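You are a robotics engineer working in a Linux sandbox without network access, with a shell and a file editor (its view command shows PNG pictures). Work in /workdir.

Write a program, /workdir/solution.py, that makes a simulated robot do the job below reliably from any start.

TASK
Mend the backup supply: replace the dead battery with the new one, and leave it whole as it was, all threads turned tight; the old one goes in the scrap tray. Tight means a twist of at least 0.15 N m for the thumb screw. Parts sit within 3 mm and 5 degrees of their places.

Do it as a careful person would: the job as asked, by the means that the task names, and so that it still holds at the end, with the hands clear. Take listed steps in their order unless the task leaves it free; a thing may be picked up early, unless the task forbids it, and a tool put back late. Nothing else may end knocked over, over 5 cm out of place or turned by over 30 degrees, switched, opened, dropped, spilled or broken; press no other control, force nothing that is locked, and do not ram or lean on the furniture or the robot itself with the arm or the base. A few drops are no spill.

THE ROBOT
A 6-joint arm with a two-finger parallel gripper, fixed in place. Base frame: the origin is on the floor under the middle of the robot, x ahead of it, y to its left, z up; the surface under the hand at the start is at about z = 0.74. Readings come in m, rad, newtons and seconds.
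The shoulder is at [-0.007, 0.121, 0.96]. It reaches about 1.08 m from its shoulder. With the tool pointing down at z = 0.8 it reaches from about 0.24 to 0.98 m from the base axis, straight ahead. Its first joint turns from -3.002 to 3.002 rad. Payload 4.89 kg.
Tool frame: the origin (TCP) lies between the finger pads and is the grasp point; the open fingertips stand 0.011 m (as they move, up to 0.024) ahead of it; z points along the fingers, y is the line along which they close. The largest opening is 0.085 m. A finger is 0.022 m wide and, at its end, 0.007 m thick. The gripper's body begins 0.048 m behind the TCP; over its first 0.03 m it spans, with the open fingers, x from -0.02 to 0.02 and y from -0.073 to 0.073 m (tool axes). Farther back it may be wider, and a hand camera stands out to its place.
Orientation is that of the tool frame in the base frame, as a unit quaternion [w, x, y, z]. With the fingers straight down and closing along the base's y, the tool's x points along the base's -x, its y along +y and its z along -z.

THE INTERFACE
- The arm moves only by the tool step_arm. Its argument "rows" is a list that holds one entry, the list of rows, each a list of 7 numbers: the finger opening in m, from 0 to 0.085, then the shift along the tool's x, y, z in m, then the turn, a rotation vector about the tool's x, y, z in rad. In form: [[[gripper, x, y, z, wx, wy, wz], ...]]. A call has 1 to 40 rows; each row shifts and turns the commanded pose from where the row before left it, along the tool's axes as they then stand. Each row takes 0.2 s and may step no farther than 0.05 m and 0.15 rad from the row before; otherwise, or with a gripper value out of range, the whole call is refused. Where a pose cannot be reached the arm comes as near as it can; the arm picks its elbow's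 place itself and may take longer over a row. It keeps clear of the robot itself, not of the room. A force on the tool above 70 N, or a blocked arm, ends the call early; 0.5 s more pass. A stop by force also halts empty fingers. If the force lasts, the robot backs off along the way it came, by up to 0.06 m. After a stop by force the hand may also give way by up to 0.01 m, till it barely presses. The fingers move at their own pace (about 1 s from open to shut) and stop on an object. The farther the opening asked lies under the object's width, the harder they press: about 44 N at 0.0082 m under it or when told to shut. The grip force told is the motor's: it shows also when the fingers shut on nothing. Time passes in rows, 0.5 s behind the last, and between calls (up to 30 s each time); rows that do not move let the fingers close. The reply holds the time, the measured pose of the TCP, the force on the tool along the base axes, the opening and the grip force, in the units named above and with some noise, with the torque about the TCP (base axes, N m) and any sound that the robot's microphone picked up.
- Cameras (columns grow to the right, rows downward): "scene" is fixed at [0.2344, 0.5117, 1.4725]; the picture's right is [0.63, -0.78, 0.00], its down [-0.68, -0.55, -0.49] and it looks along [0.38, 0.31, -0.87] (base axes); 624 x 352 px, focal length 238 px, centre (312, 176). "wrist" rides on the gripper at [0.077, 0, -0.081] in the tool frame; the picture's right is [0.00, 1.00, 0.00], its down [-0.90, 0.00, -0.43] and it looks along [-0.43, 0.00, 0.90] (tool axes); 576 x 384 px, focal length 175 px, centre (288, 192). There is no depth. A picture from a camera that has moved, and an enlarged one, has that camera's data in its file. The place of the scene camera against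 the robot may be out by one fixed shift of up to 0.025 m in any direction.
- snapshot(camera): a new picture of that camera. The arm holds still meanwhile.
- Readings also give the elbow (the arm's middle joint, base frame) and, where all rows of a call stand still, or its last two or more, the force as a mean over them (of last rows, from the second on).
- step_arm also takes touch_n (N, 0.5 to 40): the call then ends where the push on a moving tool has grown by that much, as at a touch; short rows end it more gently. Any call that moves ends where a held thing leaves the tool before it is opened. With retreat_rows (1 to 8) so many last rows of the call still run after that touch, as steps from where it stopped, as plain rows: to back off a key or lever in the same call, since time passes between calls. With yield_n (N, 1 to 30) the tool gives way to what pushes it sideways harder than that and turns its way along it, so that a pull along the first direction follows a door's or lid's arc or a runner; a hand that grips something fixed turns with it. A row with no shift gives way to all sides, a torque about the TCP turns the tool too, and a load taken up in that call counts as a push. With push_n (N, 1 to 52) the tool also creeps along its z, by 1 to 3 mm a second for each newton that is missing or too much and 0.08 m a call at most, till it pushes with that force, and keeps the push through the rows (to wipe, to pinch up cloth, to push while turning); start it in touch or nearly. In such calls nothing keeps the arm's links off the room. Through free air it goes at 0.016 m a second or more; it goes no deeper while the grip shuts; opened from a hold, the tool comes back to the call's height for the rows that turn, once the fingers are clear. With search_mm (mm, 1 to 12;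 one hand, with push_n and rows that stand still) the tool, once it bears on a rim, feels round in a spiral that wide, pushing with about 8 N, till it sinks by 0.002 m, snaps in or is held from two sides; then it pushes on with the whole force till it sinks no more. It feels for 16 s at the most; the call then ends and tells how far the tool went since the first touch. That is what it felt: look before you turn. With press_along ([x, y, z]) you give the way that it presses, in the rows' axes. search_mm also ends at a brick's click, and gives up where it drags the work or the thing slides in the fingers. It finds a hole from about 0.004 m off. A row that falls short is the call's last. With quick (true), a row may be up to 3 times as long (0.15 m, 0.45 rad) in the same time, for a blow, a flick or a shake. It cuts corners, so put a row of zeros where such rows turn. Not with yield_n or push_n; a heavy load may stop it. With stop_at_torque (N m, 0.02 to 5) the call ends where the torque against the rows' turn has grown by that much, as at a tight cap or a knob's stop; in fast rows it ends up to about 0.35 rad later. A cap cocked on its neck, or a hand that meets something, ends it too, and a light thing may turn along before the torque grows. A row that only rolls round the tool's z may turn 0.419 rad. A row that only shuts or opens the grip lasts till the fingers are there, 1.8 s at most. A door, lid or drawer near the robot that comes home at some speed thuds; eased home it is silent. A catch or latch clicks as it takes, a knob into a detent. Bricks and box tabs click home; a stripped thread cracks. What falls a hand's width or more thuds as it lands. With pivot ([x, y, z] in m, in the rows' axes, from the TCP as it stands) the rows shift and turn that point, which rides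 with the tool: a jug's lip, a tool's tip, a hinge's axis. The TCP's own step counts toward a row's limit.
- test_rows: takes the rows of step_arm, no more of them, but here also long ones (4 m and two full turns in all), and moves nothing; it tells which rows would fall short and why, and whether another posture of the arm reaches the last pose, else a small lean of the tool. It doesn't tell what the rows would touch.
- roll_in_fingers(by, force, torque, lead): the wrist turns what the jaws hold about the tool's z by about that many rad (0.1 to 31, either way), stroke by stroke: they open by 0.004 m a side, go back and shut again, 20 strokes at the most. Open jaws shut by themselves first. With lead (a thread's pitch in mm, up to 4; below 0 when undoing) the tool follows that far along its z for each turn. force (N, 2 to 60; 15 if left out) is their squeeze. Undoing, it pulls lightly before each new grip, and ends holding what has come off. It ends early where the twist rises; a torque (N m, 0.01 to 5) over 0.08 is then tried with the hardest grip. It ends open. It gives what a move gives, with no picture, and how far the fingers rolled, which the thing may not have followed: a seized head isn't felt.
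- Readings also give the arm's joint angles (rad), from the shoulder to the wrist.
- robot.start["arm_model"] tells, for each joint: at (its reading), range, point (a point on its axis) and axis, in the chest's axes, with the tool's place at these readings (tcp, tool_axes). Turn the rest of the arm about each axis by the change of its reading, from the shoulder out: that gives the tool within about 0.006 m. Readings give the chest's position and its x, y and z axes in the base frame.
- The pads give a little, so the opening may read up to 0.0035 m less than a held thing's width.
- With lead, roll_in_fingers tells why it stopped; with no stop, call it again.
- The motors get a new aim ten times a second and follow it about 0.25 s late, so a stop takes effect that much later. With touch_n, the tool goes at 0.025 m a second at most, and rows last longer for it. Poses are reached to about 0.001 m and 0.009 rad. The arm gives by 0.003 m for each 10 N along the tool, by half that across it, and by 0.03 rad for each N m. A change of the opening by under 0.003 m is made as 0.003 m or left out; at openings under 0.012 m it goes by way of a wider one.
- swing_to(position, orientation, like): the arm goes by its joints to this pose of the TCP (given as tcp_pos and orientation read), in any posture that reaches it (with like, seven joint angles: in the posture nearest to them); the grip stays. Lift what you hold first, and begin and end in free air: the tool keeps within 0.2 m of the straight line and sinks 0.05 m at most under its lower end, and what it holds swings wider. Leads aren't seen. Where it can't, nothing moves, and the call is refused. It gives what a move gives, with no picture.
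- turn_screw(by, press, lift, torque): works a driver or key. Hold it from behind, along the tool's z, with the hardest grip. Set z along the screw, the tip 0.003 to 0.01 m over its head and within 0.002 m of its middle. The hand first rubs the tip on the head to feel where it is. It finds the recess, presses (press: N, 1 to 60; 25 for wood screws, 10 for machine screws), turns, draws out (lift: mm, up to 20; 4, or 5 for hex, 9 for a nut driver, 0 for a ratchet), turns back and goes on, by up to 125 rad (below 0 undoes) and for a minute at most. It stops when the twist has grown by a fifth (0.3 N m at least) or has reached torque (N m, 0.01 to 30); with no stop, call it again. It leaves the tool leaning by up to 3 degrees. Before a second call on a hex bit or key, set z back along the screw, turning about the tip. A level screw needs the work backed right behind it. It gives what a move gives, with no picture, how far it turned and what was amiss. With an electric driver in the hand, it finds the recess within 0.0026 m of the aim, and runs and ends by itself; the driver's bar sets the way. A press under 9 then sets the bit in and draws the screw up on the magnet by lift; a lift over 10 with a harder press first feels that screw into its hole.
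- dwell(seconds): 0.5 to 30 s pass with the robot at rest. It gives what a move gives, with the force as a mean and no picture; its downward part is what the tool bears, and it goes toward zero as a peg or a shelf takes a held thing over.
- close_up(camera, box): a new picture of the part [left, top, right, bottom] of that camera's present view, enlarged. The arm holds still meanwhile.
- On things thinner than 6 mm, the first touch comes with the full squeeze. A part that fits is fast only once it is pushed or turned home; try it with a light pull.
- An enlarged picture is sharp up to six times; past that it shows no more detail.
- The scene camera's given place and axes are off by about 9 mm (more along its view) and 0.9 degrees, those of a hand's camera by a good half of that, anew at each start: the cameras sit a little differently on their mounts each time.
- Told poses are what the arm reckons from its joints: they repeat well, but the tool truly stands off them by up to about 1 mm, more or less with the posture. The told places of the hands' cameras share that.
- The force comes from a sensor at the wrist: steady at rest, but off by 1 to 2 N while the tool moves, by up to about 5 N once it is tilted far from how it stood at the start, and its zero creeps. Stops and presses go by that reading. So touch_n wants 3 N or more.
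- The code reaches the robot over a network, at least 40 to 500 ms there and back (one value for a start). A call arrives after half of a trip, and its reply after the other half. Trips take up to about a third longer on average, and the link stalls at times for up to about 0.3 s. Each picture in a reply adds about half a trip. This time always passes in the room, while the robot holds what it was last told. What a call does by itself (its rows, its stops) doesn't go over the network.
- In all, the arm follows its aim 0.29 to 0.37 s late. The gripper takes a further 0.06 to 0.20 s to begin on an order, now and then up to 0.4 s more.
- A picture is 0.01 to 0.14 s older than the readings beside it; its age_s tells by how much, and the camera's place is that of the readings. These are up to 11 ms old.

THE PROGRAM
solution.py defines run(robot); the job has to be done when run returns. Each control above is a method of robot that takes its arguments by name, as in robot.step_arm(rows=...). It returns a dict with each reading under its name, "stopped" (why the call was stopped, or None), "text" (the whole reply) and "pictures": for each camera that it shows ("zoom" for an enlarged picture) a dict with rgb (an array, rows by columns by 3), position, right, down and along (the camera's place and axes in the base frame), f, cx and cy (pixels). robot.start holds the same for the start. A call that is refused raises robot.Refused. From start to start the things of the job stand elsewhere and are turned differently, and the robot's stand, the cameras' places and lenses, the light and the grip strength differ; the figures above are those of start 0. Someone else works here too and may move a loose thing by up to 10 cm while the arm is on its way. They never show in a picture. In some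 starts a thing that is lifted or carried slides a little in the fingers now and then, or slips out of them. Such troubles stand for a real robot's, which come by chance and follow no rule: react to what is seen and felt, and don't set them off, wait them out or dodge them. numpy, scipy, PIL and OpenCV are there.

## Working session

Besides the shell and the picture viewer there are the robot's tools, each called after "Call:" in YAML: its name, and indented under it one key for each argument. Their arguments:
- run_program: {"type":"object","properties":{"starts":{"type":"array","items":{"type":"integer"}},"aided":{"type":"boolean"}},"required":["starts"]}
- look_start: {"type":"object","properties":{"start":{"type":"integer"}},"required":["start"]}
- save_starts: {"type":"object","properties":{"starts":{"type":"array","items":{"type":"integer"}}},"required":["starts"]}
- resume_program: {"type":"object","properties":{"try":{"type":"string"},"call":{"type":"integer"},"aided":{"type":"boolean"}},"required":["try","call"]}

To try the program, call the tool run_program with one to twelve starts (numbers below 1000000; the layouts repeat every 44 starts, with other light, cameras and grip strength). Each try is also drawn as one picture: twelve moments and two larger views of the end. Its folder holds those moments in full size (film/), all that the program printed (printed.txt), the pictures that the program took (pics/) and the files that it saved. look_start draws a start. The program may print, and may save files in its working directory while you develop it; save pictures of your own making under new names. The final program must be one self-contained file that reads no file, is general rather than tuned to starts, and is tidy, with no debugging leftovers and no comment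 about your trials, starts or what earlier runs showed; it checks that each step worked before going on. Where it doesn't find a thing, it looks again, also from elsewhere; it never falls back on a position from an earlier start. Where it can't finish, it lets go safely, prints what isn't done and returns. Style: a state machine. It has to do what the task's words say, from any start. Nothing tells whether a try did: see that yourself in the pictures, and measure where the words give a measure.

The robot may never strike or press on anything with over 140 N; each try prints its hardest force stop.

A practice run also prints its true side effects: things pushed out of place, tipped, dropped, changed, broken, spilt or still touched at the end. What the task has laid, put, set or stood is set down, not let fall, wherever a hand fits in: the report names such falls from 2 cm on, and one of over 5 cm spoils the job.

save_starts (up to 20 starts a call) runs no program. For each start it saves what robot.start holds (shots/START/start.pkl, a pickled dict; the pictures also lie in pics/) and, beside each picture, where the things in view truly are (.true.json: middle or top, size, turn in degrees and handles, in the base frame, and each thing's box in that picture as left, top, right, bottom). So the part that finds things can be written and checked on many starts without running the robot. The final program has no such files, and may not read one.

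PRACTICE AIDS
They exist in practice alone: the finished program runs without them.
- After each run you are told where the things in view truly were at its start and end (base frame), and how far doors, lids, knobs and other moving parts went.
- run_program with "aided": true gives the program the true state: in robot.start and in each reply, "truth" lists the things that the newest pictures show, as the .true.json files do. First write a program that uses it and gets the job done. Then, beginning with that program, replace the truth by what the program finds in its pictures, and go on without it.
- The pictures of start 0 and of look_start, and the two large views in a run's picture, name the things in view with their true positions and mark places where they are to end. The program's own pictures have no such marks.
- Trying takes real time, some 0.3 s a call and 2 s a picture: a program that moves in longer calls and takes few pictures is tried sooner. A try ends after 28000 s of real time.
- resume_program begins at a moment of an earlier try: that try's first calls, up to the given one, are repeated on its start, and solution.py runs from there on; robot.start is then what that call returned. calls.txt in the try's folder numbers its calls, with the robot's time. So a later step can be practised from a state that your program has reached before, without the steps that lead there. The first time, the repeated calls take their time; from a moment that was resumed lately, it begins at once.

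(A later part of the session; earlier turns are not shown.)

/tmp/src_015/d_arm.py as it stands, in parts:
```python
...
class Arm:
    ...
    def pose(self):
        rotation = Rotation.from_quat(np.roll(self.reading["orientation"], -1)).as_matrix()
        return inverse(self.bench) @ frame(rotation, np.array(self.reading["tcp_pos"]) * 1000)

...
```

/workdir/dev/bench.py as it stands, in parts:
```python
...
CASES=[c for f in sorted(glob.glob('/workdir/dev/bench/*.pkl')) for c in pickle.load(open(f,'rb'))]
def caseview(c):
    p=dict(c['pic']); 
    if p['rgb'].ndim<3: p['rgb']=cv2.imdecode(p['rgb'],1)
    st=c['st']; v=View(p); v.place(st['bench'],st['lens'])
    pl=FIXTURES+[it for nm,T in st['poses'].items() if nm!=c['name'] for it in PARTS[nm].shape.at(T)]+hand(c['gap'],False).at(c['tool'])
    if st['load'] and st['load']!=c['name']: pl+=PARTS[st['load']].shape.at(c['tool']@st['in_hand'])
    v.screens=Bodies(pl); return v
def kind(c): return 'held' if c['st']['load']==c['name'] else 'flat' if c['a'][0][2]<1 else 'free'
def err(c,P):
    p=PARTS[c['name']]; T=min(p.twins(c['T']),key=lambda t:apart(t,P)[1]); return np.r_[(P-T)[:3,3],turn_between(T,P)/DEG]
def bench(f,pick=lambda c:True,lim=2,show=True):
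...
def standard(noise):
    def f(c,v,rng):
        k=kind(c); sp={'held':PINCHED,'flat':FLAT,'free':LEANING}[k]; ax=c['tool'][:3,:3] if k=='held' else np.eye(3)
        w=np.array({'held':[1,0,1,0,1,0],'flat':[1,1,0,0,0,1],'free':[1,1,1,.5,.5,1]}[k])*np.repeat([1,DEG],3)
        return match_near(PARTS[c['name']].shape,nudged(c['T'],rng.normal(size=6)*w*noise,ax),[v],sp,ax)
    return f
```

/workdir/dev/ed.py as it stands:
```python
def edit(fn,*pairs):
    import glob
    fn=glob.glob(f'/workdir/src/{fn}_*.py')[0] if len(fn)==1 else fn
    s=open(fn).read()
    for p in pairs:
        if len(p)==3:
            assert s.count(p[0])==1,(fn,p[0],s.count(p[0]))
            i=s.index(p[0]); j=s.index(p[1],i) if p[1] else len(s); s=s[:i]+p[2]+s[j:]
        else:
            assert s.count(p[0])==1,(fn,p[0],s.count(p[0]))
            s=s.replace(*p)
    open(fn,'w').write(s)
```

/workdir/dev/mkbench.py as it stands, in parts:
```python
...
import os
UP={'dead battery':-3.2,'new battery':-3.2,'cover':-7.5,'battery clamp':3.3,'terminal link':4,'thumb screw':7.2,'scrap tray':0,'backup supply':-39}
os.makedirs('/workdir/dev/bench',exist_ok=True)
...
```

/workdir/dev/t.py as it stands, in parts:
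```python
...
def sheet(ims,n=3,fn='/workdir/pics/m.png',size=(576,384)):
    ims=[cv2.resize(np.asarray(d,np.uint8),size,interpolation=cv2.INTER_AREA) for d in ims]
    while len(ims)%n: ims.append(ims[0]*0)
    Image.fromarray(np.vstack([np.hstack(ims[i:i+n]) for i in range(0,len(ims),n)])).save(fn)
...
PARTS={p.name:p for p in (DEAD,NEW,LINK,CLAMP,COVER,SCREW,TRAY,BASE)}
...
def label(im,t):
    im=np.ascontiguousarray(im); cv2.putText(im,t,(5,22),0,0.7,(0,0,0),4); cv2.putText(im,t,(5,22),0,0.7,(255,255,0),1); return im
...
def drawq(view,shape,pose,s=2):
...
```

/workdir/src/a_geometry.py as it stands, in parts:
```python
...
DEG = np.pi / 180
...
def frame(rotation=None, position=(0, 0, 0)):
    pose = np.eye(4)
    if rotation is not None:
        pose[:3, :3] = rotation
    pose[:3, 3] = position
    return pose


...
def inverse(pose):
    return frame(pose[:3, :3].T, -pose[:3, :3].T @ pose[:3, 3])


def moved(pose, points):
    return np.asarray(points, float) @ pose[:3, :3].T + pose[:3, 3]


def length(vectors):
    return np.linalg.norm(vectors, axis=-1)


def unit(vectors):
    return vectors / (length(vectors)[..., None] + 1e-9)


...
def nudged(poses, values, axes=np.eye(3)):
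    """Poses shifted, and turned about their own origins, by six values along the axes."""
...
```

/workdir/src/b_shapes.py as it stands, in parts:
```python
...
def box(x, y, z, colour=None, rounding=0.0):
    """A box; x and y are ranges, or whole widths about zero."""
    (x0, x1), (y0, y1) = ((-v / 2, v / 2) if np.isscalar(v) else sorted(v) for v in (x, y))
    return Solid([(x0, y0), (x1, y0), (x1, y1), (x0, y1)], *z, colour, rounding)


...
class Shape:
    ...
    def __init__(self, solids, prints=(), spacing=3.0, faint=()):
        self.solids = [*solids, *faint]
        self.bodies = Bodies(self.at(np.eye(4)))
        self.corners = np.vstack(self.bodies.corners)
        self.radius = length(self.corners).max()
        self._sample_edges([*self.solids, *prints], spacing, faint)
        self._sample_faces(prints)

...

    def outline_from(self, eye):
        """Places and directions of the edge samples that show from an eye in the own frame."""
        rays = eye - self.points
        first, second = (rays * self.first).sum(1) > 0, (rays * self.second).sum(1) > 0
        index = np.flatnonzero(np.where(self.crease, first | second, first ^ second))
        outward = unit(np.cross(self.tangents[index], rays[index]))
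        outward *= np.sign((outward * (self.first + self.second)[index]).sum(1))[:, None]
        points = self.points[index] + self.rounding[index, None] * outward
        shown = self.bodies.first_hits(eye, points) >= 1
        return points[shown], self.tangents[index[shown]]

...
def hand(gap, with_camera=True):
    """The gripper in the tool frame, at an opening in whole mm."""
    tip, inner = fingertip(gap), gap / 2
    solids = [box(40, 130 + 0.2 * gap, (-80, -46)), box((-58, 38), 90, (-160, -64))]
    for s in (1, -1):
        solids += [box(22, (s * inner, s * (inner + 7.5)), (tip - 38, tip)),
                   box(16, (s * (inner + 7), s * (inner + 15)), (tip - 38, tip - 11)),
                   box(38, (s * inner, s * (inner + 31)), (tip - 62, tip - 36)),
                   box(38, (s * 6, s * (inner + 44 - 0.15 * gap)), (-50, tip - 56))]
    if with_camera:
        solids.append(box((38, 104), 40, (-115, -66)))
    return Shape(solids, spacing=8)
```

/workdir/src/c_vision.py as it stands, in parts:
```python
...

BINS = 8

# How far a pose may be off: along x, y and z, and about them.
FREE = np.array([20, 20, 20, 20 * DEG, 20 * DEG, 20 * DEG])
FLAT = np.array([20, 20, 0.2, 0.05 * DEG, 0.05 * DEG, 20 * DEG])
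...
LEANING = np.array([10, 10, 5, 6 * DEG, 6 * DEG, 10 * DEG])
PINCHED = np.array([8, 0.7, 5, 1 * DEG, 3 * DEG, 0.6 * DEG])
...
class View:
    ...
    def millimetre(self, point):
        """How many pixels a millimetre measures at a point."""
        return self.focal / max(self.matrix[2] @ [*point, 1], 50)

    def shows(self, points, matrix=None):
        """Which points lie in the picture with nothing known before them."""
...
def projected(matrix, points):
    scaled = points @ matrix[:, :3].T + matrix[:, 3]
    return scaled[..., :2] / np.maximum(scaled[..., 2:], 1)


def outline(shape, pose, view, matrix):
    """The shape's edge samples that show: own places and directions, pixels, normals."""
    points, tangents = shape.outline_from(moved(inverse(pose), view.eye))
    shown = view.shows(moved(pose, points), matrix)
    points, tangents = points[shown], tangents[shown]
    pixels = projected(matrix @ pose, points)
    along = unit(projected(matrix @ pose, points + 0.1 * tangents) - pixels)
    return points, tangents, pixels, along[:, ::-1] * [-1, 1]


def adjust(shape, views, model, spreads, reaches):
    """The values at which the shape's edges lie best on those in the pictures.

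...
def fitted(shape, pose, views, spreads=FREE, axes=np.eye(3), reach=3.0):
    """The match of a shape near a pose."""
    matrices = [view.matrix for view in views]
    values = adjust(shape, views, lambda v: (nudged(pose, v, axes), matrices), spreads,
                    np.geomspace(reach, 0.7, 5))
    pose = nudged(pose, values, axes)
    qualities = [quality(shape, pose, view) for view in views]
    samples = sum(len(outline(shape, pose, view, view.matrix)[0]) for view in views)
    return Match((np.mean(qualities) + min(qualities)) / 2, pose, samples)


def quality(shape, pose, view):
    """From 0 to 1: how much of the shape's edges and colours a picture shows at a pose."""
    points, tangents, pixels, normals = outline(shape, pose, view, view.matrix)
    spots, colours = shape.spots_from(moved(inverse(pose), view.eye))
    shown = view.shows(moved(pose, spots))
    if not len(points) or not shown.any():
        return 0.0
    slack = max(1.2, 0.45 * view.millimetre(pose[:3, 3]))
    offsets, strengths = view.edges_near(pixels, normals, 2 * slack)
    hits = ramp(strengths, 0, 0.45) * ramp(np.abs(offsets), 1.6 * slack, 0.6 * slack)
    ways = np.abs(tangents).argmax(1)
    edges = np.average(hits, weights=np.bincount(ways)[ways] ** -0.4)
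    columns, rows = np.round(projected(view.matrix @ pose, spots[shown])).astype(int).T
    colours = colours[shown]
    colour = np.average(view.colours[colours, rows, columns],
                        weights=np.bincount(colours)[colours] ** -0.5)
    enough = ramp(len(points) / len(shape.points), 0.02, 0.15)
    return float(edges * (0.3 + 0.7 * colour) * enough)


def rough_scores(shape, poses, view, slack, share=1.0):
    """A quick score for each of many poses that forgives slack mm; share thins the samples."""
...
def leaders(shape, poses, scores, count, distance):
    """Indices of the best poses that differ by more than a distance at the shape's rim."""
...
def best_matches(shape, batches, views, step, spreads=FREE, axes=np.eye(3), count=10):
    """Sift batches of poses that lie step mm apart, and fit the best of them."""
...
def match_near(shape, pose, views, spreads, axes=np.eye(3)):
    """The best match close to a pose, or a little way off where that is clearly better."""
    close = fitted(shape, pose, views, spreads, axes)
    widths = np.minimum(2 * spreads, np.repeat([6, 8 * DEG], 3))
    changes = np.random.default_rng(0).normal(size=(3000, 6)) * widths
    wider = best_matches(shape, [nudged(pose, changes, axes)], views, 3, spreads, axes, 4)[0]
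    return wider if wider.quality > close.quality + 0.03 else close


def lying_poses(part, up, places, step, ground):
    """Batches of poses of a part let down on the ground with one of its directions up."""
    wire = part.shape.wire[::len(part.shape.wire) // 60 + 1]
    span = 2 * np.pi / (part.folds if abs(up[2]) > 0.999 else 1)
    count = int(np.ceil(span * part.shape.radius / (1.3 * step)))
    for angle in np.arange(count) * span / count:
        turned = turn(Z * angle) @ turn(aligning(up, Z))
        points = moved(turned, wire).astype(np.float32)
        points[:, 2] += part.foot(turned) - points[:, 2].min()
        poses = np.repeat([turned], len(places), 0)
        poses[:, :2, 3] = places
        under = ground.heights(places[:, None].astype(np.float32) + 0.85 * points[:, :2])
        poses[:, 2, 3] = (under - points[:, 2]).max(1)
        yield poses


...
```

```bash
cd /workdir && cp -r src /tmp/src_018 && cat > /tmp/e1.py <<'EOF'
exec(open('/workdir/dev/ed.py').read())
edit('b',("        self.radius = length(self.corners).max()\n","        self.radius, self.spacing = length(self.corners).max(), spacing\n"),
 ("box(38, (s * 6, s * (inner + 44 - 0.15 * gap)), (-50, tip - 56))]","box(38, (s * (0.75 * inner + 1), s * (0.7 * inner + 44)), (-50, tip - 56))]"))
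edit('c',('''    """The shape's edge samples that show: own places and directions, pixels, normals."""
    points, tangents = shape.outline_from(moved(inverse(pose), view.eye))
    shown = view.shows(moved(pose, points), matrix)
    points, tangents = points[shown], tangents[shown]
    pixels = projected(matrix @ pose, points)
''','''    """The shape's edge samples that show: own places and directions, pixels, normals.

    Of samples that crowd together in the picture only one counts.
    """
    points, tangents = shape.outline_from(moved(inverse(pose), view.eye))
    pixels = projected(matrix @ pose, points)
    cells = pixels // (0.7 * shape.spacing * view.millimetre(pose[:3, 3])) @ [1, 10000]
    shown = np.flatnonzero(view.shows(moved(pose, points), matrix))
    shown = shown[np.unique(cells[shown], return_index=True)[1]]
    points, tangents, pixels = points[shown], tangents[shown], pixels[shown]
'''),
("    return wider if wider.quality > close.quality + 0.03 else close\n",
"""    explains_more = wider.quality * wider.samples > close.quality * close.samples
    return wider if explains_more and wider.quality > close.quality + 0.03 else close
"""))
EOF
python /tmp/e1.py && cat > /tmp/b2.py <<'EOF'
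exec(open('/workdir/dev/bench.py').read())
for noise in map(float,sys.argv[1:]):
    t0=time.time(); bench(standard(noise),lambda c:c['name'] not in ('backup supply','thumb screw')); print(time.time()-t0)
EOF
python /tmp/b2.py 0 2.5
```

```text
y clamp flat n=26 q 0.77/0.91 bias [-0.   0.7  0.3  0.  -0.   0. ] sd [0.4 0.3 0.3 0.  0.  0.1] bad 0
y clamp free n=26 q 0.75/0.92 bias [-0.   0.3  1.   0.  -0.1  0. ] sd [0.4 0.4 0.4 0.2 0.1 0.2] bad 0
y clamp held n=38 q 0.64/0.77 bias [ 0.   0.8  0.5  0.2 -0.1  0. ] sd [0.3 0.4 0.3 0.2 0.2 0.1] bad 0
cover   flat n=100 q 0.81/0.91 bias [-0.1 -0.  -0.1  0.   0.   0.1] sd [0.3 0.3 0.2 0.  0.  0.1] bad 0
cover   free n=40 q 0.65/0.88 bias [-0.   0.1 -0.1 -0.   0.1  0.1] sd [0.4 0.5 0.4 0.4 0.1 0.1] bad 0
cover   held n=44 q 0.77/0.88 bias [-0.2  0.1  0.1  0.1  0.1  0.1] sd [0.5 0.4 0.3 0.5 0.1 0.2] bad 0
battery flat n=13 q 0.88/0.90 bias [-0.6 -0.   0.2  0.   0.   0.1] sd [0.6 0.4 0.2 0.1 0.  0.1] bad 0
battery free n=26 q 0.80/0.90 bias [-0.  -0.2  0.7 -0.1 -0.1 -0. ] sd [0.5 0.4 0.2 0.2 0.2 0.2] bad 0
battery held n=17 q 0.78/0.85 bias [-0.7 -0.   0.3  0.1  0.1  0.1] sd [0.4 0.4 0.4 0.2 0.3 0.1] bad 0
battery flat n=16 q 0.77/0.87 bias [-0.1  0.3  0.4  0.1  0.   0. ] sd [0.6 0.7 0.3 0.1 0.1 0.2] bad 0
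battery free n=16 q 0.71/0.79 bias [-0.4  0.2  0.6  0.1  0.2  0. ] sd [0.7 0.4 0.7 0.3 0.5 0.2] bad 1 18/5:136(2.1)
battery held n=27 q 0.68/0.82 bias [-0.1  0.2  0.7 -0.1 -0.  -0. ] sd [0.4 0.5 0.5 0.2 0.3 0.2] bad 0
ap tray flat n=58 q 0.71/0.83 bias [0.2 0.1 0.1 0.  0.  0.1] sd [0.5 0.5 0.1 0.  0.  0.1] bad 0
al link flat n=13 q 0.92/0.98 bias [-0.3  0.   0.3  0.  -0.   0.1] sd [0.2 0.3 0.2 0.  0.  0.1] bad 0
al link free n=13 q 0.97/0.98 bias [ 0.1 -0.1  1.1 -0.4  0.1  0.2] sd [0.2 0.3 0.2 0.1 0.1 0.1] bad 0
al link held n=23 q 0.85/0.89 bias [ 0.1  0.   0.9 -0.2  0.1  0.1] sd [0.4 0.5 0.4 0.3 0.2 0.2] bad 0
122.47610282897949
y clamp flat n=26 q 0.77/0.91 bias [-0.   0.7  0.3  0.   0.   0. ] sd [0.4 0.4 0.3 0.1 0.1 0.1] bad 0
y clamp free n=26 q 0.47/0.87 bias [-0.   0.2  1.   0.  -0.1  0.1] sd [0.4 0.3 0.4 0.2 0.1 0.2] bad 5 17/1:72(10.8) 18/4:72(6.9) 18/6:80(4.1) 18/6:169(4.5)
y clamp held n=38 q 0.44/0.69 bias [ 0.   0.4  0.5  0.2 -0.   0. ] sd [0.2 0.8 0.6 0.4 0.2 0.1] bad 17 17/1:67(2.8) 17/7:75(2.2) 17/7:77(6.5) 17/7:164(4.7)
cover   flat n=100 q 0.78/0.91 bias [-0.1 -0.  -0.1 -0.  -0.   0.1] sd [0.3 0.3 0.3 0.1 0.  0.1] bad 0
cover   free n=40 q 0.58/0.86 bias [-0.   0.  -0.1 -0.1  0.1  0.1] sd [0.4 0.5 0.4 0.5 0.1 0.1] bad 3 17/1:52(7.2) 18/15:225(6.0) 18/6:57(6.4)
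cover   held n=44 q 0.75/0.88 bias [-0.2  0.1  0.1  0.   0.1  0.1] sd [0.5 0.4 0.3 0.5 0.2 0.2] bad 1 17/1:169(2.5)
battery flat n=13 q 0.88/0.91 bias [-0.5 -0.1  0.3  0.   0.   0.1] sd [0.7 0.4 0.3 0.1 0.1 0.1] bad 0
battery free n=26 q 0.73/0.89 bias [-0.1 -0.2  0.7 -0.1 -0.1 -0. ] sd [0.5 0.4 0.2 0.2 0.2 0.2] bad 2 18/10:205(2.1) 18/11:208(4.6)
battery held n=17 q 0.78/0.85 bias [-0.7 -0.   0.3 -0.   0.1  0.1] sd [0.4 0.4 0.4 0.5 0.3 0.1] bad 0
battery flat n=16 q 0.77/0.90 bias [-0.   0.3  0.6  0.1 -0.   0. ] sd [0.4 0.7 0.4 0.1 0.1 0.2] bad 0
battery free n=16 q 0.71/0.79 bias [-0.5  0.2  0.5  0.1  0.1 -0. ] sd [0.8 0.4 0.7 0.3 0.6 0.2] bad 0
battery held n=27 q 0.68/0.83 bias [-0.   0.2  0.7 -0.  -0.  -0. ] sd [0.4 0.5 0.4 0.3 0.4 0.2] bad 1 18/8:130(3.1)
ap tray flat n=58 q 0.46/0.79 bias [ 0.2  0.2 -0.1 -0.  -0.   0.1] sd [0.5 0.6 0.4 0.1 0.1 0.1] bad 6 17/1:39(2.3) 17/1:95(2.2) 17/1:204(3.0) 17/15:105(2.2)
al link flat n=13 q 0.92/0.98 bias [-0.3  0.   0.3 -0.  -0.   0.1] sd [0.2 0.3 0.1 0.  0.  0.1] bad 0
al link free n=13 q 0.97/0.98 bias [ 0.2 -0.1  1.1 -0.4  0.1  0.2] sd [0.2 0.3 0.2 0.1 0.1 0.1] bad 0
al link held n=23 q 0.83/0.89 bias [ 0.1  0.1  0.9 -0.1  0.1  0.1] sd [0.5 0.5 0.4 0.3 0.2 0.1] bad 0
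113.05526304244995
```

```bash
cd /workdir && cat > /tmp/b3.py <<'EOF'
exec(open('/workdir/dev/bench.py').read())
def f(c,v,rng):
    noise=2.5
    k=kind(c); sp={'held':PINCHED,'flat':FLAT,'free':LEANING}[k]; ax=c['tool'][:3,:3] if k=='held' else np.eye(3)
    w=np.array({'held':[1,0,1,0,1,0],'flat':[1,1,0,0,0,1],'free':[1,1,1,.5,.5,1]}[k])*np.repeat([1,DEG],3)
    sh=PARTS[c['name']].shape; d=rng.normal(size=6)*w*noise; pose=nudged(c['T'],d,ax)
    close = fitted(sh, pose, [v], sp, ax)
    widths = np.minimum(2 * sp, np.repeat([6, 8 * DEG], 3))
    changes = np.random.default_rng(0).normal(size=(3000, 6)) * widths
    wider = best_matches(sh, [nudged(pose, changes, ax)], [v], 3, sp, ax, 4)[0]
    tr=fitted(sh,c['T'],[v],sp,ax)
    m=wider if wider.quality*wider.samples>close.quality*close.samples and wider.quality>close.quality+.03 else close
    if np.abs(err(c,m.pose)).max()>2:
        print(c['run'],c['n'],c['name'],k,(d/np.repeat([1,DEG],3)).round(1),*[f"| {x.quality:.2f} {x.samples} e{np.abs(err(c,x.pose)).max():.1f}" for x in (close,wider,tr)],flush=True)
    return m
bench(f,lambda c:c['name'] in ('battery clamp','scrap tray') or c['name'] in ('cover','dead battery') and kind(c)=='free')
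EOF
python /tmp/b3.py | sort -k3,5 | cut -c1-170
```

```text
017_start1 72 battery clamp free [ 4.6 -7.7  2.4  0.1  1.6  1. ] | 0.13 129 e7.9 | 0.58 122 e10.8 | 0.91 116 e1.5
018_start4 72 battery clamp free [-1.5 -6.1 -5.9  0.2  1.6 -2. ] | 0.63 107 e6.9 | 0.46 111 e10.1 | 0.90 115 e1.3
018_start6 169 battery clamp free [ 2.2 -3.   1.1  0.9 -1.1 -1.8] | 0.72 112 e4.5 | 0.73 102 e18.4 | 0.90 108 e0.8
018_start6 80 battery clamp free [ 0.   3.4  1.8  0.3 -1.4 -1.5] | 0.71 113 e4.1 | 0.62 124 e11.7 | 0.92 118 e1.6
018_start8 80 battery clamp free [-3.  -5.6 -1.6 -0.   0.4 -3. ] | 0.28 113 e6.2 | 0.47 113 e15.2 | 0.88 113 e1.8
017_start1 67 battery clamp held [-0.   0.   1.9  0.   4.  -0. ] | 0.64 113 e2.8 | 0.45 101 e13.3 | 0.72 113 e0.9
017_start7 164 battery clamp held [-6.3 -0.  -0.5 -0.  -2.1 -0. ] | 0.50 103 e4.7 | 0.47 82 e18.4 | 0.79 105 e1.3
017_start7 75 battery clamp held [ 1.6  0.   2.4 -0.  -1.5  0. ] | 0.63 103 e2.2 | 0.51 92 e20.3 | 0.83 106 e0.6
017_start7 77 battery clamp held [ 2.8 -0.   1.6 -0.   2.7 -0. ] | 0.56 107 e6.5 | 0.44 103 e15.9 | 0.75 107 e0.8
018_start10 154 battery clamp held [ 2.5 -0.   0.6 -0.  -3.3 -0. ] | 0.44 97 e7.0 | 0.32 61 e16.9 | 0.64 102 e0.9
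018_start10 70 battery clamp held [-5.  -0.  -2.8  0.  -4.1  0. ] | 0.42 105 e4.9 | 0.47 104 e11.1 | 0.65 101 e1.1
018_start11 72 battery clamp held [ 4.8 -0.  -5.2 -0.   4.3  0. ] | 0.64 102 e4.3 | 0.39 88 e16.5 | 0.69 96 e1.0
018_start15 70 battery clamp held [-3.1  0.  -1.1 -0.   2.8 -0. ] | 0.61 103 e6.9 | 0.53 100 e17.1 | 0.79 102 e0.7
018_start3 161 battery clamp held [ 2.4 -0.   2.1  0.  -1.8 -0. ] | 0.58 118 e2.3 | 0.46 107 e14.8 | 0.78 121 e0.6
018_start4 149 battery clamp held [ 0.4 -0.  -5.8  0.  -2.7 -0. ] | 0.62 97 e6.3 | 0.45 96 e16.9 | 0.79 101 e0.8
018_start4 65 battery clamp held [ 4.1 -0.  -1.7 -0.  -3.2  0. ] | 0.57 100 e2.5 | 0.50 108 e15.2 | 0.81 102 e1.0
018_start4 67 battery clamp held [ 1.1 -0.   2.4 -0.   2.1 -0. ] | 0.62 101 e4.6 | 0.41 104 e11.3 | 0.73 104 e0.7
018_start5 162 battery clamp held [ 4.4  0.   3.  -0.  -2.7  0. ] | 0.57 105 e5.5 | 0.51 99 e16.0 | 0.80 110 e1.0
018_start5 74 battery clamp held [ 3.1  0.  -3.  -0.   2.1 -0. ] | 0.56 110 e2.8 | 0.46 107 e16.2 | 0.69 117 e1.4
018_start6 164 battery clamp held [ 2.3 -0.  -0.2  0.  -1.  -0. ] | 0.76 104 e5.0 | 0.64 106 e12.0 | 0.81 105 e1.0
018_start6 69 battery clamp held [ 0.2 -0.  -6.   0.  -8.9  0. ] | 0.63 102 e6.2 | 0.50 94 e11.6 | 0.79 100 e0.8
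018_start8 216 battery clamp held [ 0.8  0.   1.9 -0.  -0.4 -0. ] | 0.68 102 e4.4 | 0.47 107 e12.5 | 0.74 104 e0.8
017_start1 52 cover free [ 2.6  4.4 -6.4 -0.2  1.3  3.4] | 0.42 144 e4.3 | 0.58 126 e7.2 | 0.84 142 e0.8
018_start15 225 cover free [ 4.1 -4.7 -4.  -1.6 -0.1  0.1] | 0.41 128 e8.5 | 0.70 125 e6.0 | 0.86 141 e0.4
018_start6 57 cover free [-1.1  0.4  3.5 -0.5 -0.5 -4.7] | 0.70 141 e6.4 | 0.67 126 e6.4 | 0.88 140 e0.8
018_start10 205 dead battery free [ 3.1 -3.3  0.6  1.9  2.2  0.5] | 0.43 186 e3.0 | 0.87 225 e2.1 | 0.95 249 e1.1
018_start11 208 dead battery free [ 1.6  4.   0.7  2.7 -0.4 -3.5] | 0.48 225 e6.0 | 0.73 254 e4.6 | 0.89 273 e0.5
y clamp flat n=26 q 0.77/0.91 bias [-0.   0.7  0.3  0.   0.   0. ] sd [0.4 0.4 0.3 0.1 0.1 0.1] bad 0
ap tray flat n=58 q 0.46/0.79 bias [ 0.2  0.2 -0.1 -0.  -0.   0.1] sd [0.5 0.6 0.4 0.1 0.1 0.1] bad 6 17/1:39(2.3) 17/1:95(2.2) 17/1:204(3.0) 17/15:105(2.2)
y clamp free n=26 q 0.47/0.87 bias [-0.   0.2  1.   0.  -0.1  0.1] sd [0.4 0.3 0.4 0.2 0.1 0.2] bad 5 17/1:72(10.8) 18/4:72(6.9) 18/6:80(4.1) 18/6:169(4.5)
y clamp held n=38 q 0.44/0.69 bias [ 0.   0.4  0.5  0.2 -0.   0. ] sd [0.2 0.8 0.6 0.4 0.2 0.1] bad 17 17/1:67(2.8) 17/7:75(2.2) 17/7:77(6.5) 17/7:164(4.7)
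battery free n=26 q 0.73/0.89 bias [-0.1 -0.2  0.7 -0.1 -0.1 -0. ] sd [0.5 0.4 0.2 0.2 0.2 0.2] bad 2 18/10:205(2.1) 18/11:208(4.6)
cover   free n=40 q 0.58/0.86 bias [-0.   0.  -0.1 -0.1  0.1  0.1] sd [0.4 0.5 0.4 0.5 0.1 0.1] bad 3 17/1:52(7.2) 18/15:225(6.0) 18/6:57(6.4)
017_start1 204 scrap tray flat [-1.3  3.  -0.   0.  -0.  -3.6] | 0.30 134 e3.2 | 0.60 135 e3.0 | 0.73 136 e0.7
017_start1 39 scrap tray flat [ 0.5 -1.3 -0.  -0.   0.   2.9] | 0.40 136 e1.6 | 0.48 136 e2.3 | 0.72 135 e0.6
017_start1 95 scrap tray flat [-1.1 -2.8  0.  -0.   0.   2.3] | 0.36 135 e2.1 | 0.46 134 e2.2 | 0.73 135 e0.7
017_start15 105 scrap tray flat [4.7 2.2 0.  0.  0.  2. ] | 0.62 81 e2.1 | 0.65 86 e2.2 | 0.76 86 e0.7
018_start11 206 scrap tray flat [ 7.   2.8  0.   0.  -0.  -4.3] | 0.34 119 e3.0 | 0.76 119 e2.1 | 0.85 118 e0.4
018_start9 113 scrap tray flat [-4.7 -2.2 -0.  -0.  -0.   2.7] | 0.61 90 e3.7 | 0.42 80 e3.1 | 0.71 78 e1.4
```

```bash
cd /workdir && cat > /tmp/b4.py <<'EOF'
exec(open('/workdir/dev/bench.py').read())
def better(m,best,margin):
    return m.quality>best.quality+margin and m.quality*m.samples>best.quality*best.samples
def match_near(shape, pose, views, spreads, axes=np.eye(3)):
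    random=np.random.default_rng(0)
    close=best=fitted(shape, pose, views, spreads, axes)
    for size in (6,4,3,2):
        widths = np.minimum(2 * spreads, np.repeat([size, size * DEG], 3))
        centre = pose if size>3 else best.pose
        poses = nudged(centre, random.normal(size=(2000, 6)) * widths, axes)
        scores=sum(rough_scores(shape,poses,v,size/4) for v in views)
        for p in poses[leaders(shape,poses,scores,N,size/1.5)]:
            m=fitted(shape,p,views,spreads,axes,size/2+.5)
            if better(m,best,0): best=m
    return best if better(best,close,0.02) else close
N=int(sys.argv[1])
for noise in map(float,sys.argv[2:]):
    t0=time.time()
    R=bench(standard(noise),lambda c:c['name'] in ('battery clamp','scrap tray') or c['name'] in ('cover','dead battery') and kind(c)=='free'); print((time.time()-t0)*2/len(R))
EOF
python /tmp/b4.py 5 2.5 | cut -c1-200
```

```text
y clamp flat n=26 q 0.82/0.93 bias [-0.   0.5  0.6  0.1 -0.   0. ] sd [0.4 0.4 0.6 0.1 0.1 0.1] bad 0
y clamp free n=26 q 0.74/0.93 bias [-0.   0.3  1.   0.  -0.1  0. ] sd [0.4 0.4 0.4 0.2 0.1 0.2] bad 1 18/8:80(2.0)
y clamp held n=38 q 0.65/0.78 bias [ 0.   0.8  0.5  0.2 -0.2 -0. ] sd [0.3 0.4 0.3 0.2 0.5 0.3] bad 0
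cover   free n=40 q 0.67/0.88 bias [-0.   0.1 -0.2 -0.   0.1  0.1] sd [0.4 0.5 0.4 0.4 0.1 0.1] bad 1 18/4:53(7.1)
battery free n=26 q 0.80/0.91 bias [-0.  -0.1  0.7 -0.1 -0.1 -0. ] sd [0.5 0.4 0.2 0.2 0.2 0.2] bad 0
ap tray flat n=58 q 0.72/0.84 bias [ 0.2  0.1  0.2 -0.   0.   0.1] sd [0.5 0.6 0.3 0.1 0.1 0.1] bad 1 18/4:102(3.1)
0.7309226365847008
```

```bash
cd /workdir && cat > /tmp/e2.py <<'EOF'
exec(open('/workdir/dev/ed.py').read())
edit('c',('def match_near(','def lying_poses','''def match_near(shape, pose, views, spreads, axes=np.eye(3)):
    """The best match close to a pose, or a little way off where that is clearly better."""
    def beats(match, other, margin):
        return (match.quality > other.quality + margin
                and match.quality * match.samples > other.quality * other.samples)

    random = np.random.default_rng(0)
    best = close = fitted(shape, pose, views, spreads, axes)
    for size in (7, 4, 3, 2):
        widths = np.minimum(spreads, np.repeat([size, size * DEG], 3))
        starts = nudged(pose if size > 3 else best.pose, random.normal(0, widths, (2000, 6)), axes)
        scores = sum(rough_scores(shape, starts, view, size / 4) for view in views)
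        for start in starts[leaders(shape, starts, scores, 6, size / 1.5)]:
            match = fitted(shape, start, views, spreads, axes, size / 2 + 0.5)
            best = match if beats(match, best, 0) else best
    return best if beats(best, close, 0.03) else close


'''))
EOF
python /tmp/e2.py; python /tmp/b2.py 0 5 | cut -c1-200
```

```text
y clamp flat n=26 q 0.77/0.92 bias [-0.   0.6  0.4  0.   0.   0. ] sd [0.4 0.3 0.4 0.1 0.  0.1] bad 0
y clamp free n=26 q 0.75/0.92 bias [-0.   0.3  1.   0.  -0.1  0. ] sd [0.4 0.4 0.4 0.2 0.1 0.2] bad 0
y clamp held n=38 q 0.64/0.77 bias [ 0.   0.8  0.5  0.2 -0.1  0. ] sd [0.3 0.4 0.3 0.2 0.3 0.2] bad 0
cover   flat n=100 q 0.81/0.91 bias [-0.1 -0.  -0.1  0.   0.   0.1] sd [0.3 0.3 0.2 0.  0.  0.1] bad 0
cover   free n=40 q 0.65/0.88 bias [-0.   0.1 -0.1 -0.   0.1  0.1] sd [0.4 0.5 0.4 0.4 0.1 0.1] bad 0
cover   held n=44 q 0.77/0.88 bias [-0.2  0.1  0.1  0.1  0.1  0.1] sd [0.5 0.4 0.3 0.5 0.1 0.2] bad 0
battery flat n=13 q 0.88/0.92 bias [-0.5 -0.1  0.4 -0.  -0.   0.1] sd [0.6 0.4 0.3 0.  0.  0.1] bad 0
battery free n=26 q 0.80/0.90 bias [-0.  -0.2  0.7 -0.1 -0.1 -0. ] sd [0.5 0.4 0.2 0.2 0.2 0.2] bad 0
battery held n=17 q 0.78/0.85 bias [-0.7  0.1  0.3  0.2  0.1  0.1] sd [0.4 0.5 0.4 0.5 0.3 0.1] bad 0
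battery flat n=16 q 0.85/0.93 bias [ 0.1  0.2  0.8 -0.1  0.   0. ] sd [0.4 0.6 0.3 0.1 0.1 0.2] bad 0
battery free n=16 q 0.71/0.79 bias [-0.5  0.2  0.5  0.1  0.2  0. ] sd [0.7 0.4 0.7 0.3 0.5 0.2] bad 1 18/5:136(2.1)
battery held n=27 q 0.68/0.84 bias [ 0.   0.2  0.7 -0.1  0.1 -0. ] sd [0.4 0.4 0.5 0.3 0.2 0.2] bad 1 18/8:130(3.0)
ap tray flat n=58 q 0.72/0.84 bias [ 0.2  0.1  0.2  0.  -0.   0.1] sd [0.5 0.5 0.2 0.  0.  0.1] bad 0
al link flat n=13 q 0.97/0.99 bias [-0.2  0.   0.4 -0.  -0.   0.1] sd [0.3 0.3 0.4 0.  0.1 0.1] bad 0
al link free n=13 q 0.97/0.98 bias [ 0.1 -0.1  1.1 -0.4  0.1  0.2] sd [0.2 0.3 0.2 0.1 0.1 0.1] bad 0
al link held n=23 q 0.85/0.89 bias [ 0.1  0.1  0.9 -0.2  0.1  0.1] sd [0.4 0.5 0.4 0.1 0.2 0.1] bad 0
206.25322103500366
y clamp flat n=26 q 0.80/0.93 bias [-0.   0.6  0.5  0.1  0.   0. ] sd [0.4 0.4 0.3 0.1 0.1 0.1] bad 0
y clamp free n=26 q 0.75/0.93 bias [-0.   0.3  1.1  0.  -0.1  0. ] sd [0.4 0.4 0.4 0.2 0.1 0.2] bad 0
y clamp held n=38 q 0.63/0.78 bias [ 0.1  0.7  0.6  0.2 -0.2 -0. ] sd [0.3 0.5 0.4 0.2 0.4 0.3] bad 1 18/6:69(15.0)
cover   flat n=100 q 0.82/0.92 bias [-0.1  0.  -0.1  0.   0.   0.1] sd [0.3 0.3 0.3 0.1 0.1 0.1] bad 0
cover   free n=40 q 0.67/0.88 bias [-0.   0.  -0.2 -0.1  0.1  0.1] sd [0.4 0.5 0.4 0.5 0.1 0.1] bad 1 17/1:52(5.2)
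cover   held n=44 q 0.76/0.88 bias [-0.2  0.1  0.2  0.   0.2  0.1] sd [0.5 0.4 0.3 0.5 0.2 0.2] bad 0
battery flat n=13 q 0.89/0.92 bias [-0.5 -0.1  0.4 -0.1 -0.   0.1] sd [0.7 0.4 0.3 0.1 0.  0.1] bad 0
battery free n=26 q 0.81/0.91 bias [-0.  -0.2  0.7 -0.  -0.1 -0. ] sd [0.5 0.4 0.2 0.2 0.2 0.2] bad 0
battery held n=17 q 0.78/0.85 bias [-0.7  0.1  0.3  0.2  0.1  0.1] sd [0.4 0.5 0.4 0.5 0.3 0.1] bad 0
battery flat n=16 q 0.85/0.93 bias [ 0.1  0.2  0.8 -0.   0.   0. ] sd [0.4 0.6 0.3 0.1 0.1 0.2] bad 0
battery free n=16 q 0.72/0.80 bias [-0.6  0.2  0.4  0.   0.1  0. ] sd [0.7 0.4 0.6 0.3 0.5 0.2] bad 0
battery held n=27 q 0.68/0.84 bias [ 0.   0.2  0.7 -0.   0.1 -0. ] sd [0.4 0.5 0.4 0.2 0.3 0.2] bad 1 18/8:130(3.0)
ap tray flat n=58 q 0.72/0.84 bias [ 0.2  0.1  0.2 -0.  -0.   0. ] sd [0.5 0.5 0.2 0.1 0.1 0.1] bad 2 17/7:115(2.7) 18/4:102(3.2)
al link flat n=13 q 0.96/0.99 bias [-0.2  0.   0.5 -0.  -0.   0.1] sd [0.3 0.3 0.3 0.1 0.1 0.1] bad 0
al link free n=13 q 0.97/0.99 bias [ 0.2 -0.1  1.1 -0.4  0.1  0.2] sd [0.2 0.3 0.2 0.2 0.1 0.1] bad 0
al link held n=23 q 0.86/0.89 bias [ 0.1  0.   0.9 -0.2  0.   0.2] sd [0.5 0.5 0.4 0.3 0.2 0.1] bad 0
238.07143902778625
```

```bash
cd /workdir && cat > /tmp/b5.py <<'EOF'
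exec(open('/workdir/dev/bench.py').read())
ims=[]
for run,n in (('018_start8',130),('018_start5',136)):
    c=next(c for c in CASES if c['run']==run and c['n']==n); v=caseview(c); sh=PARTS[c['name']].shape
    m=standard(0)(c,v,np.random.default_rng(0))
    print(err(c,m.pose),m.quality,m.samples, err(c,c['prior']), quality(sh,c['T'],v))
    ims+=[label(drawq(v,sh,c['T']),'true'),label(drawq(v,sh,m.pose),'fit')]
sheet(ims,2,size=(768,512))
EOF
python /tmp/b5.py
```

```text
[-2.83 -0.38 -1.41 -0.75  3.01  0.36] 0.8281217843134644 165 [-0.3   0.37  0.57 -0.26 -0.05  0.15] 0.4524039687161486
[-2.15  0.54 -0.79  0.34  1.3  -0.22] 0.8006888755311213 174 [ 0.15  0.6   2.58  0.11 -0.07 -0.04] 0.27733362999614963
```

View /workdir/pics/m.png

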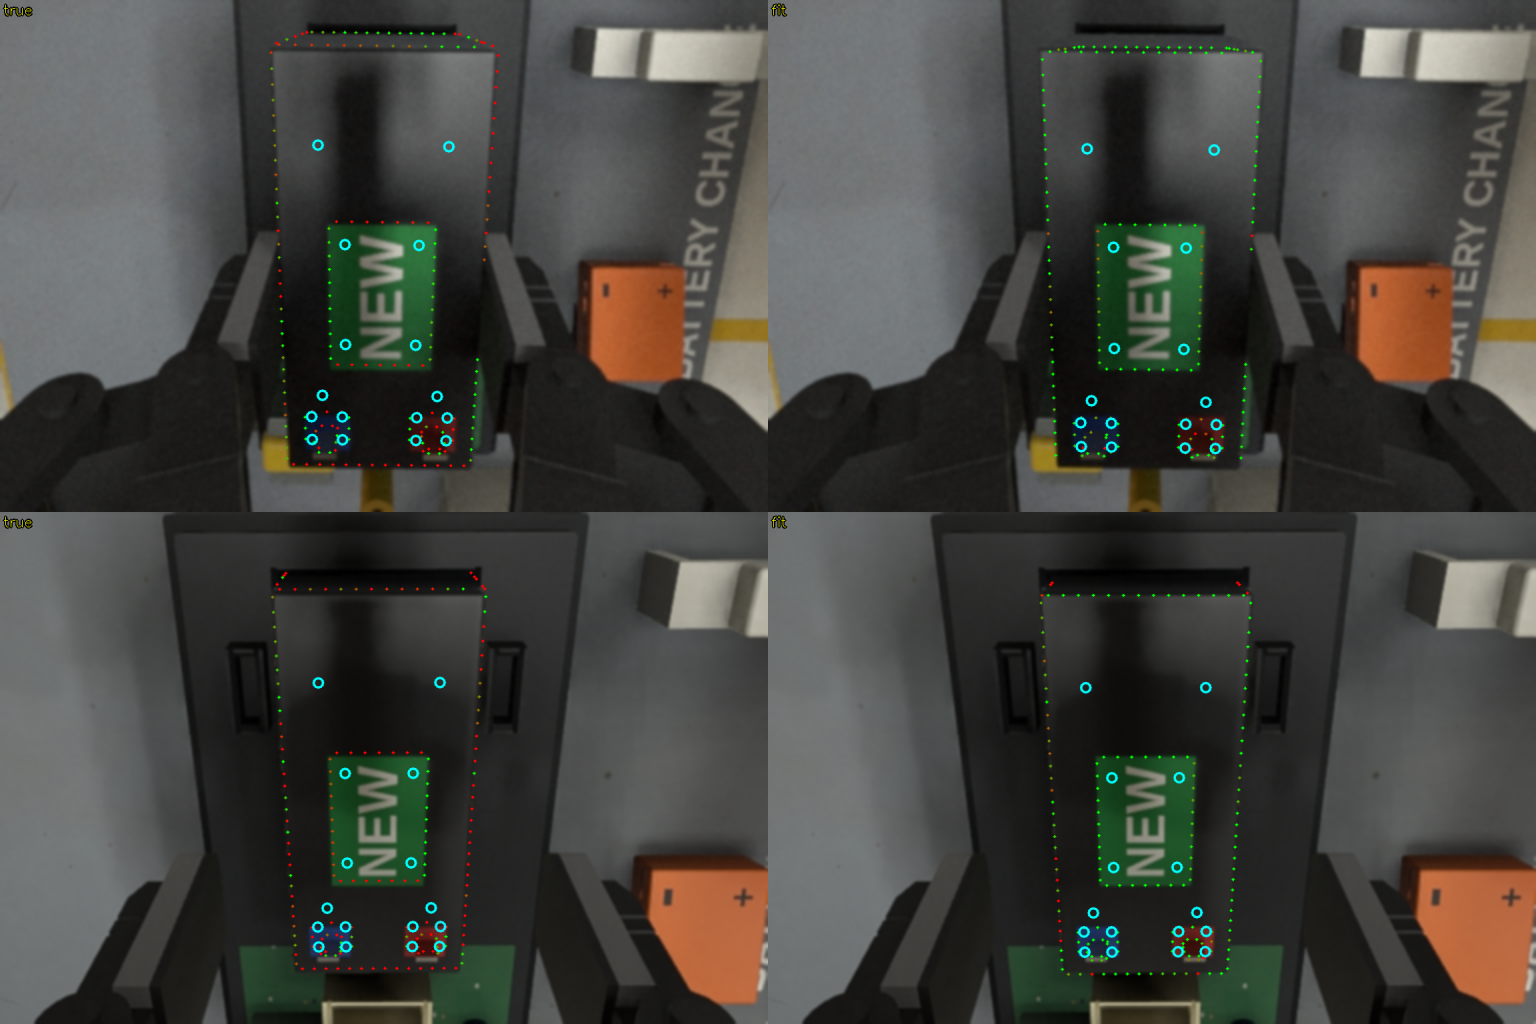

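```bash
cd /workdir && cat > /tmp/e3.py <<'EOF'
exec(open('/workdir/dev/ed.py').read())
edit('b',('''    def outline_from(self, eye):
''','''        outward = unit(np.cross''','''    def outline_from(self, eye, facing=0.0):
        """Places and directions of the edge samples that show from an eye in the own frame.

        A crease needs a face that is turned to the eye by more than the cosine facing.
        """
        rays = unit(eye - self.points)
        first, second = (rays * self.first).sum(1), (rays * self.second).sum(1)
        index = np.flatnonzero(np.where(self.crease, np.maximum(first, second) > facing,
                                        first * second < 0))
'''))
edit('c',('def outline(shape, pose, view, matrix):','def outline(shape, pose, view, matrix, facing=0.0):'),
('''    points, tangents = shape.outline_from(moved(inverse(pose), view.eye))''','''    points, tangents = shape.outline_from(moved(inverse(pose), view.eye), facing)'''),
('len(outline(shape, pose, view, view.matrix)[0])','len(outline(shape, pose, view, view.matrix, GRAZING)[0])'),
('normals = outline(shape, pose, view, view.matrix)','normals = outline(shape, pose, view, view.matrix, GRAZING)'),
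('BINS = 8\n','BINS = 8\nGRAZING = 0.2\n'))
EOF
python /tmp/e3.py; python /tmp/b2.py 0 4 | cut -c1-200
```

```text
y clamp flat n=26 q 0.77/0.92 bias [-0.   0.6  0.4  0.   0.   0. ] sd [0.4 0.3 0.4 0.1 0.  0.1] bad 0
y clamp free n=26 q 0.75/0.92 bias [-0.   0.3  1.   0.  -0.1  0. ] sd [0.4 0.4 0.4 0.2 0.1 0.2] bad 0
y clamp held n=38 q 0.64/0.77 bias [ 0.   0.8  0.5  0.2 -0.1  0. ] sd [0.3 0.4 0.3 0.2 0.3 0.2] bad 0
cover   flat n=100 q 0.81/0.92 bias [-0.1 -0.  -0.1  0.   0.   0.1] sd [0.3 0.3 0.2 0.  0.  0.1] bad 0
cover   free n=40 q 0.65/0.88 bias [-0.   0.1 -0.1 -0.   0.1  0.1] sd [0.4 0.5 0.4 0.4 0.1 0.1] bad 0
cover   held n=44 q 0.77/0.88 bias [-0.2  0.1  0.1  0.1  0.1  0.1] sd [0.5 0.4 0.3 0.5 0.1 0.2] bad 0
battery flat n=13 q 0.91/0.95 bias [-0.6 -0.1  0.2 -0.   0.   0.1] sd [0.7 0.4 0.2 0.  0.  0.1] bad 0
battery free n=26 q 0.88/0.94 bias [-0.  -0.2  0.7 -0.  -0.1 -0. ] sd [0.5 0.4 0.2 0.2 0.2 0.2] bad 0
battery held n=17 q 0.78/0.86 bias [-0.7  0.   0.3  0.2  0.1  0.1] sd [0.4 0.5 0.4 0.5 0.3 0.1] bad 0
battery flat n=16 q 0.87/0.93 bias [-0.1  0.3  0.5 -0.   0.   0. ] sd [0.6 0.8 0.4 0.1 0.1 0.3] bad 0
battery free n=16 q 0.69/0.80 bias [-0.4  0.2  0.5  0.1  0.3  0. ] sd [0.7 0.4 0.7 0.3 0.4 0.2] bad 1 18/5:136(2.1)
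battery held n=27 q 0.66/0.84 bias [-0.   0.2  0.7 -0.1  0.1 -0. ] sd [0.4 0.5 0.5 0.2 0.2 0.2] bad 0
ap tray flat n=58 q 0.72/0.84 bias [ 0.2  0.1  0.2  0.  -0.   0.1] sd [0.5 0.5 0.2 0.  0.  0.1] bad 0
al link flat n=13 q 0.97/0.99 bias [-0.2  0.   0.4 -0.  -0.   0.1] sd [0.3 0.3 0.4 0.  0.1 0.1] bad 0
al link free n=13 q 0.97/0.98 bias [ 0.1 -0.1  1.1 -0.4  0.1  0.2] sd [0.2 0.3 0.2 0.1 0.1 0.1] bad 0
al link held n=23 q 0.85/0.89 bias [ 0.1  0.1  0.9 -0.2  0.1  0.1] sd [0.4 0.5 0.4 0.1 0.2 0.1] bad 0
207.47998929023743
y clamp flat n=26 q 0.81/0.93 bias [-0.   0.6  0.5  0.1 -0.   0. ] sd [0.4 0.4 0.3 0.1 0.1 0.1] bad 0
y clamp free n=26 q 0.75/0.92 bias [-0.   0.3  1.1  0.  -0.1  0. ] sd [0.4 0.4 0.4 0.2 0.1 0.2] bad 2 18/5:167(9.5) 18/8:80(2.0)
y clamp held n=38 q 0.66/0.77 bias [ 0.   0.7  0.6  0.2 -0.1 -0. ] sd [0.3 0.5 0.3 0.3 0.4 0.2] bad 1 18/6:69(10.3)
cover   flat n=100 q 0.83/0.92 bias [-0.1  0.  -0.1  0.   0.   0.1] sd [0.3 0.3 0.3 0.1 0.1 0.1] bad 0
cover   free n=40 q 0.67/0.88 bias [-0.   0.1 -0.2 -0.   0.1  0.1] sd [0.4 0.5 0.4 0.4 0.1 0.1] bad 1 18/4:53(7.1)
cover   held n=44 q 0.76/0.88 bias [-0.2  0.1  0.1  0.   0.2  0.1] sd [0.5 0.4 0.3 0.5 0.2 0.2] bad 0
battery flat n=13 q 0.91/0.95 bias [-0.6 -0.1  0.3 -0.   0.   0.1] sd [0.6 0.4 0.3 0.1 0.1 0.1] bad 0
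battery free n=26 q 0.88/0.94 bias [-0.  -0.2  0.7 -0.  -0.1 -0. ] sd [0.5 0.4 0.2 0.2 0.2 0.2] bad 0
battery held n=17 q 0.77/0.86 bias [-0.7  0.1  0.3  0.4  0.1  0. ] sd [0.4 0.5 0.4 0.4 0.3 0.1] bad 0
battery flat n=16 q 0.87/0.94 bias [-0.   0.2  0.6 -0.   0.   0. ] sd [0.5 0.8 0.4 0.1 0.1 0.3] bad 0
battery free n=16 q 0.71/0.81 bias [-0.7  0.2  0.4 -0.   0.1 -0. ] sd [0.7 0.4 0.6 0.2 0.5 0.2] bad 0
battery held n=27 q 0.67/0.84 bias [-0.   0.2  0.7 -0.   0.1 -0. ] sd [0.4 0.5 0.5 0.3 0.4 0.2] bad 1 18/8:130(3.0)
ap tray flat n=58 q 0.69/0.84 bias [0.2 0.1 0.2 0.  0.  0. ] sd [0.5 0.5 0.2 0.1 0.1 0.1] bad 2 17/7:115(2.7) 18/4:102(3.1)
al link flat n=13 q 0.97/0.99 bias [-0.2  0.   0.5 -0.   0.   0.1] sd [0.3 0.3 0.3 0.1 0.  0.1] bad 0
al link free n=13 q 0.97/0.98 bias [ 0.2 -0.1  1.1 -0.4  0.1  0.2] sd [0.2 0.3 0.2 0.1 0.1 0.1] bad 0
al link held n=23 q 0.85/0.89 bias [ 0.1  0.   0.9 -0.2  0.   0.2] sd [0.5 0.5 0.4 0.2 0.1 0.1] bad 0
239.63435578346252
```

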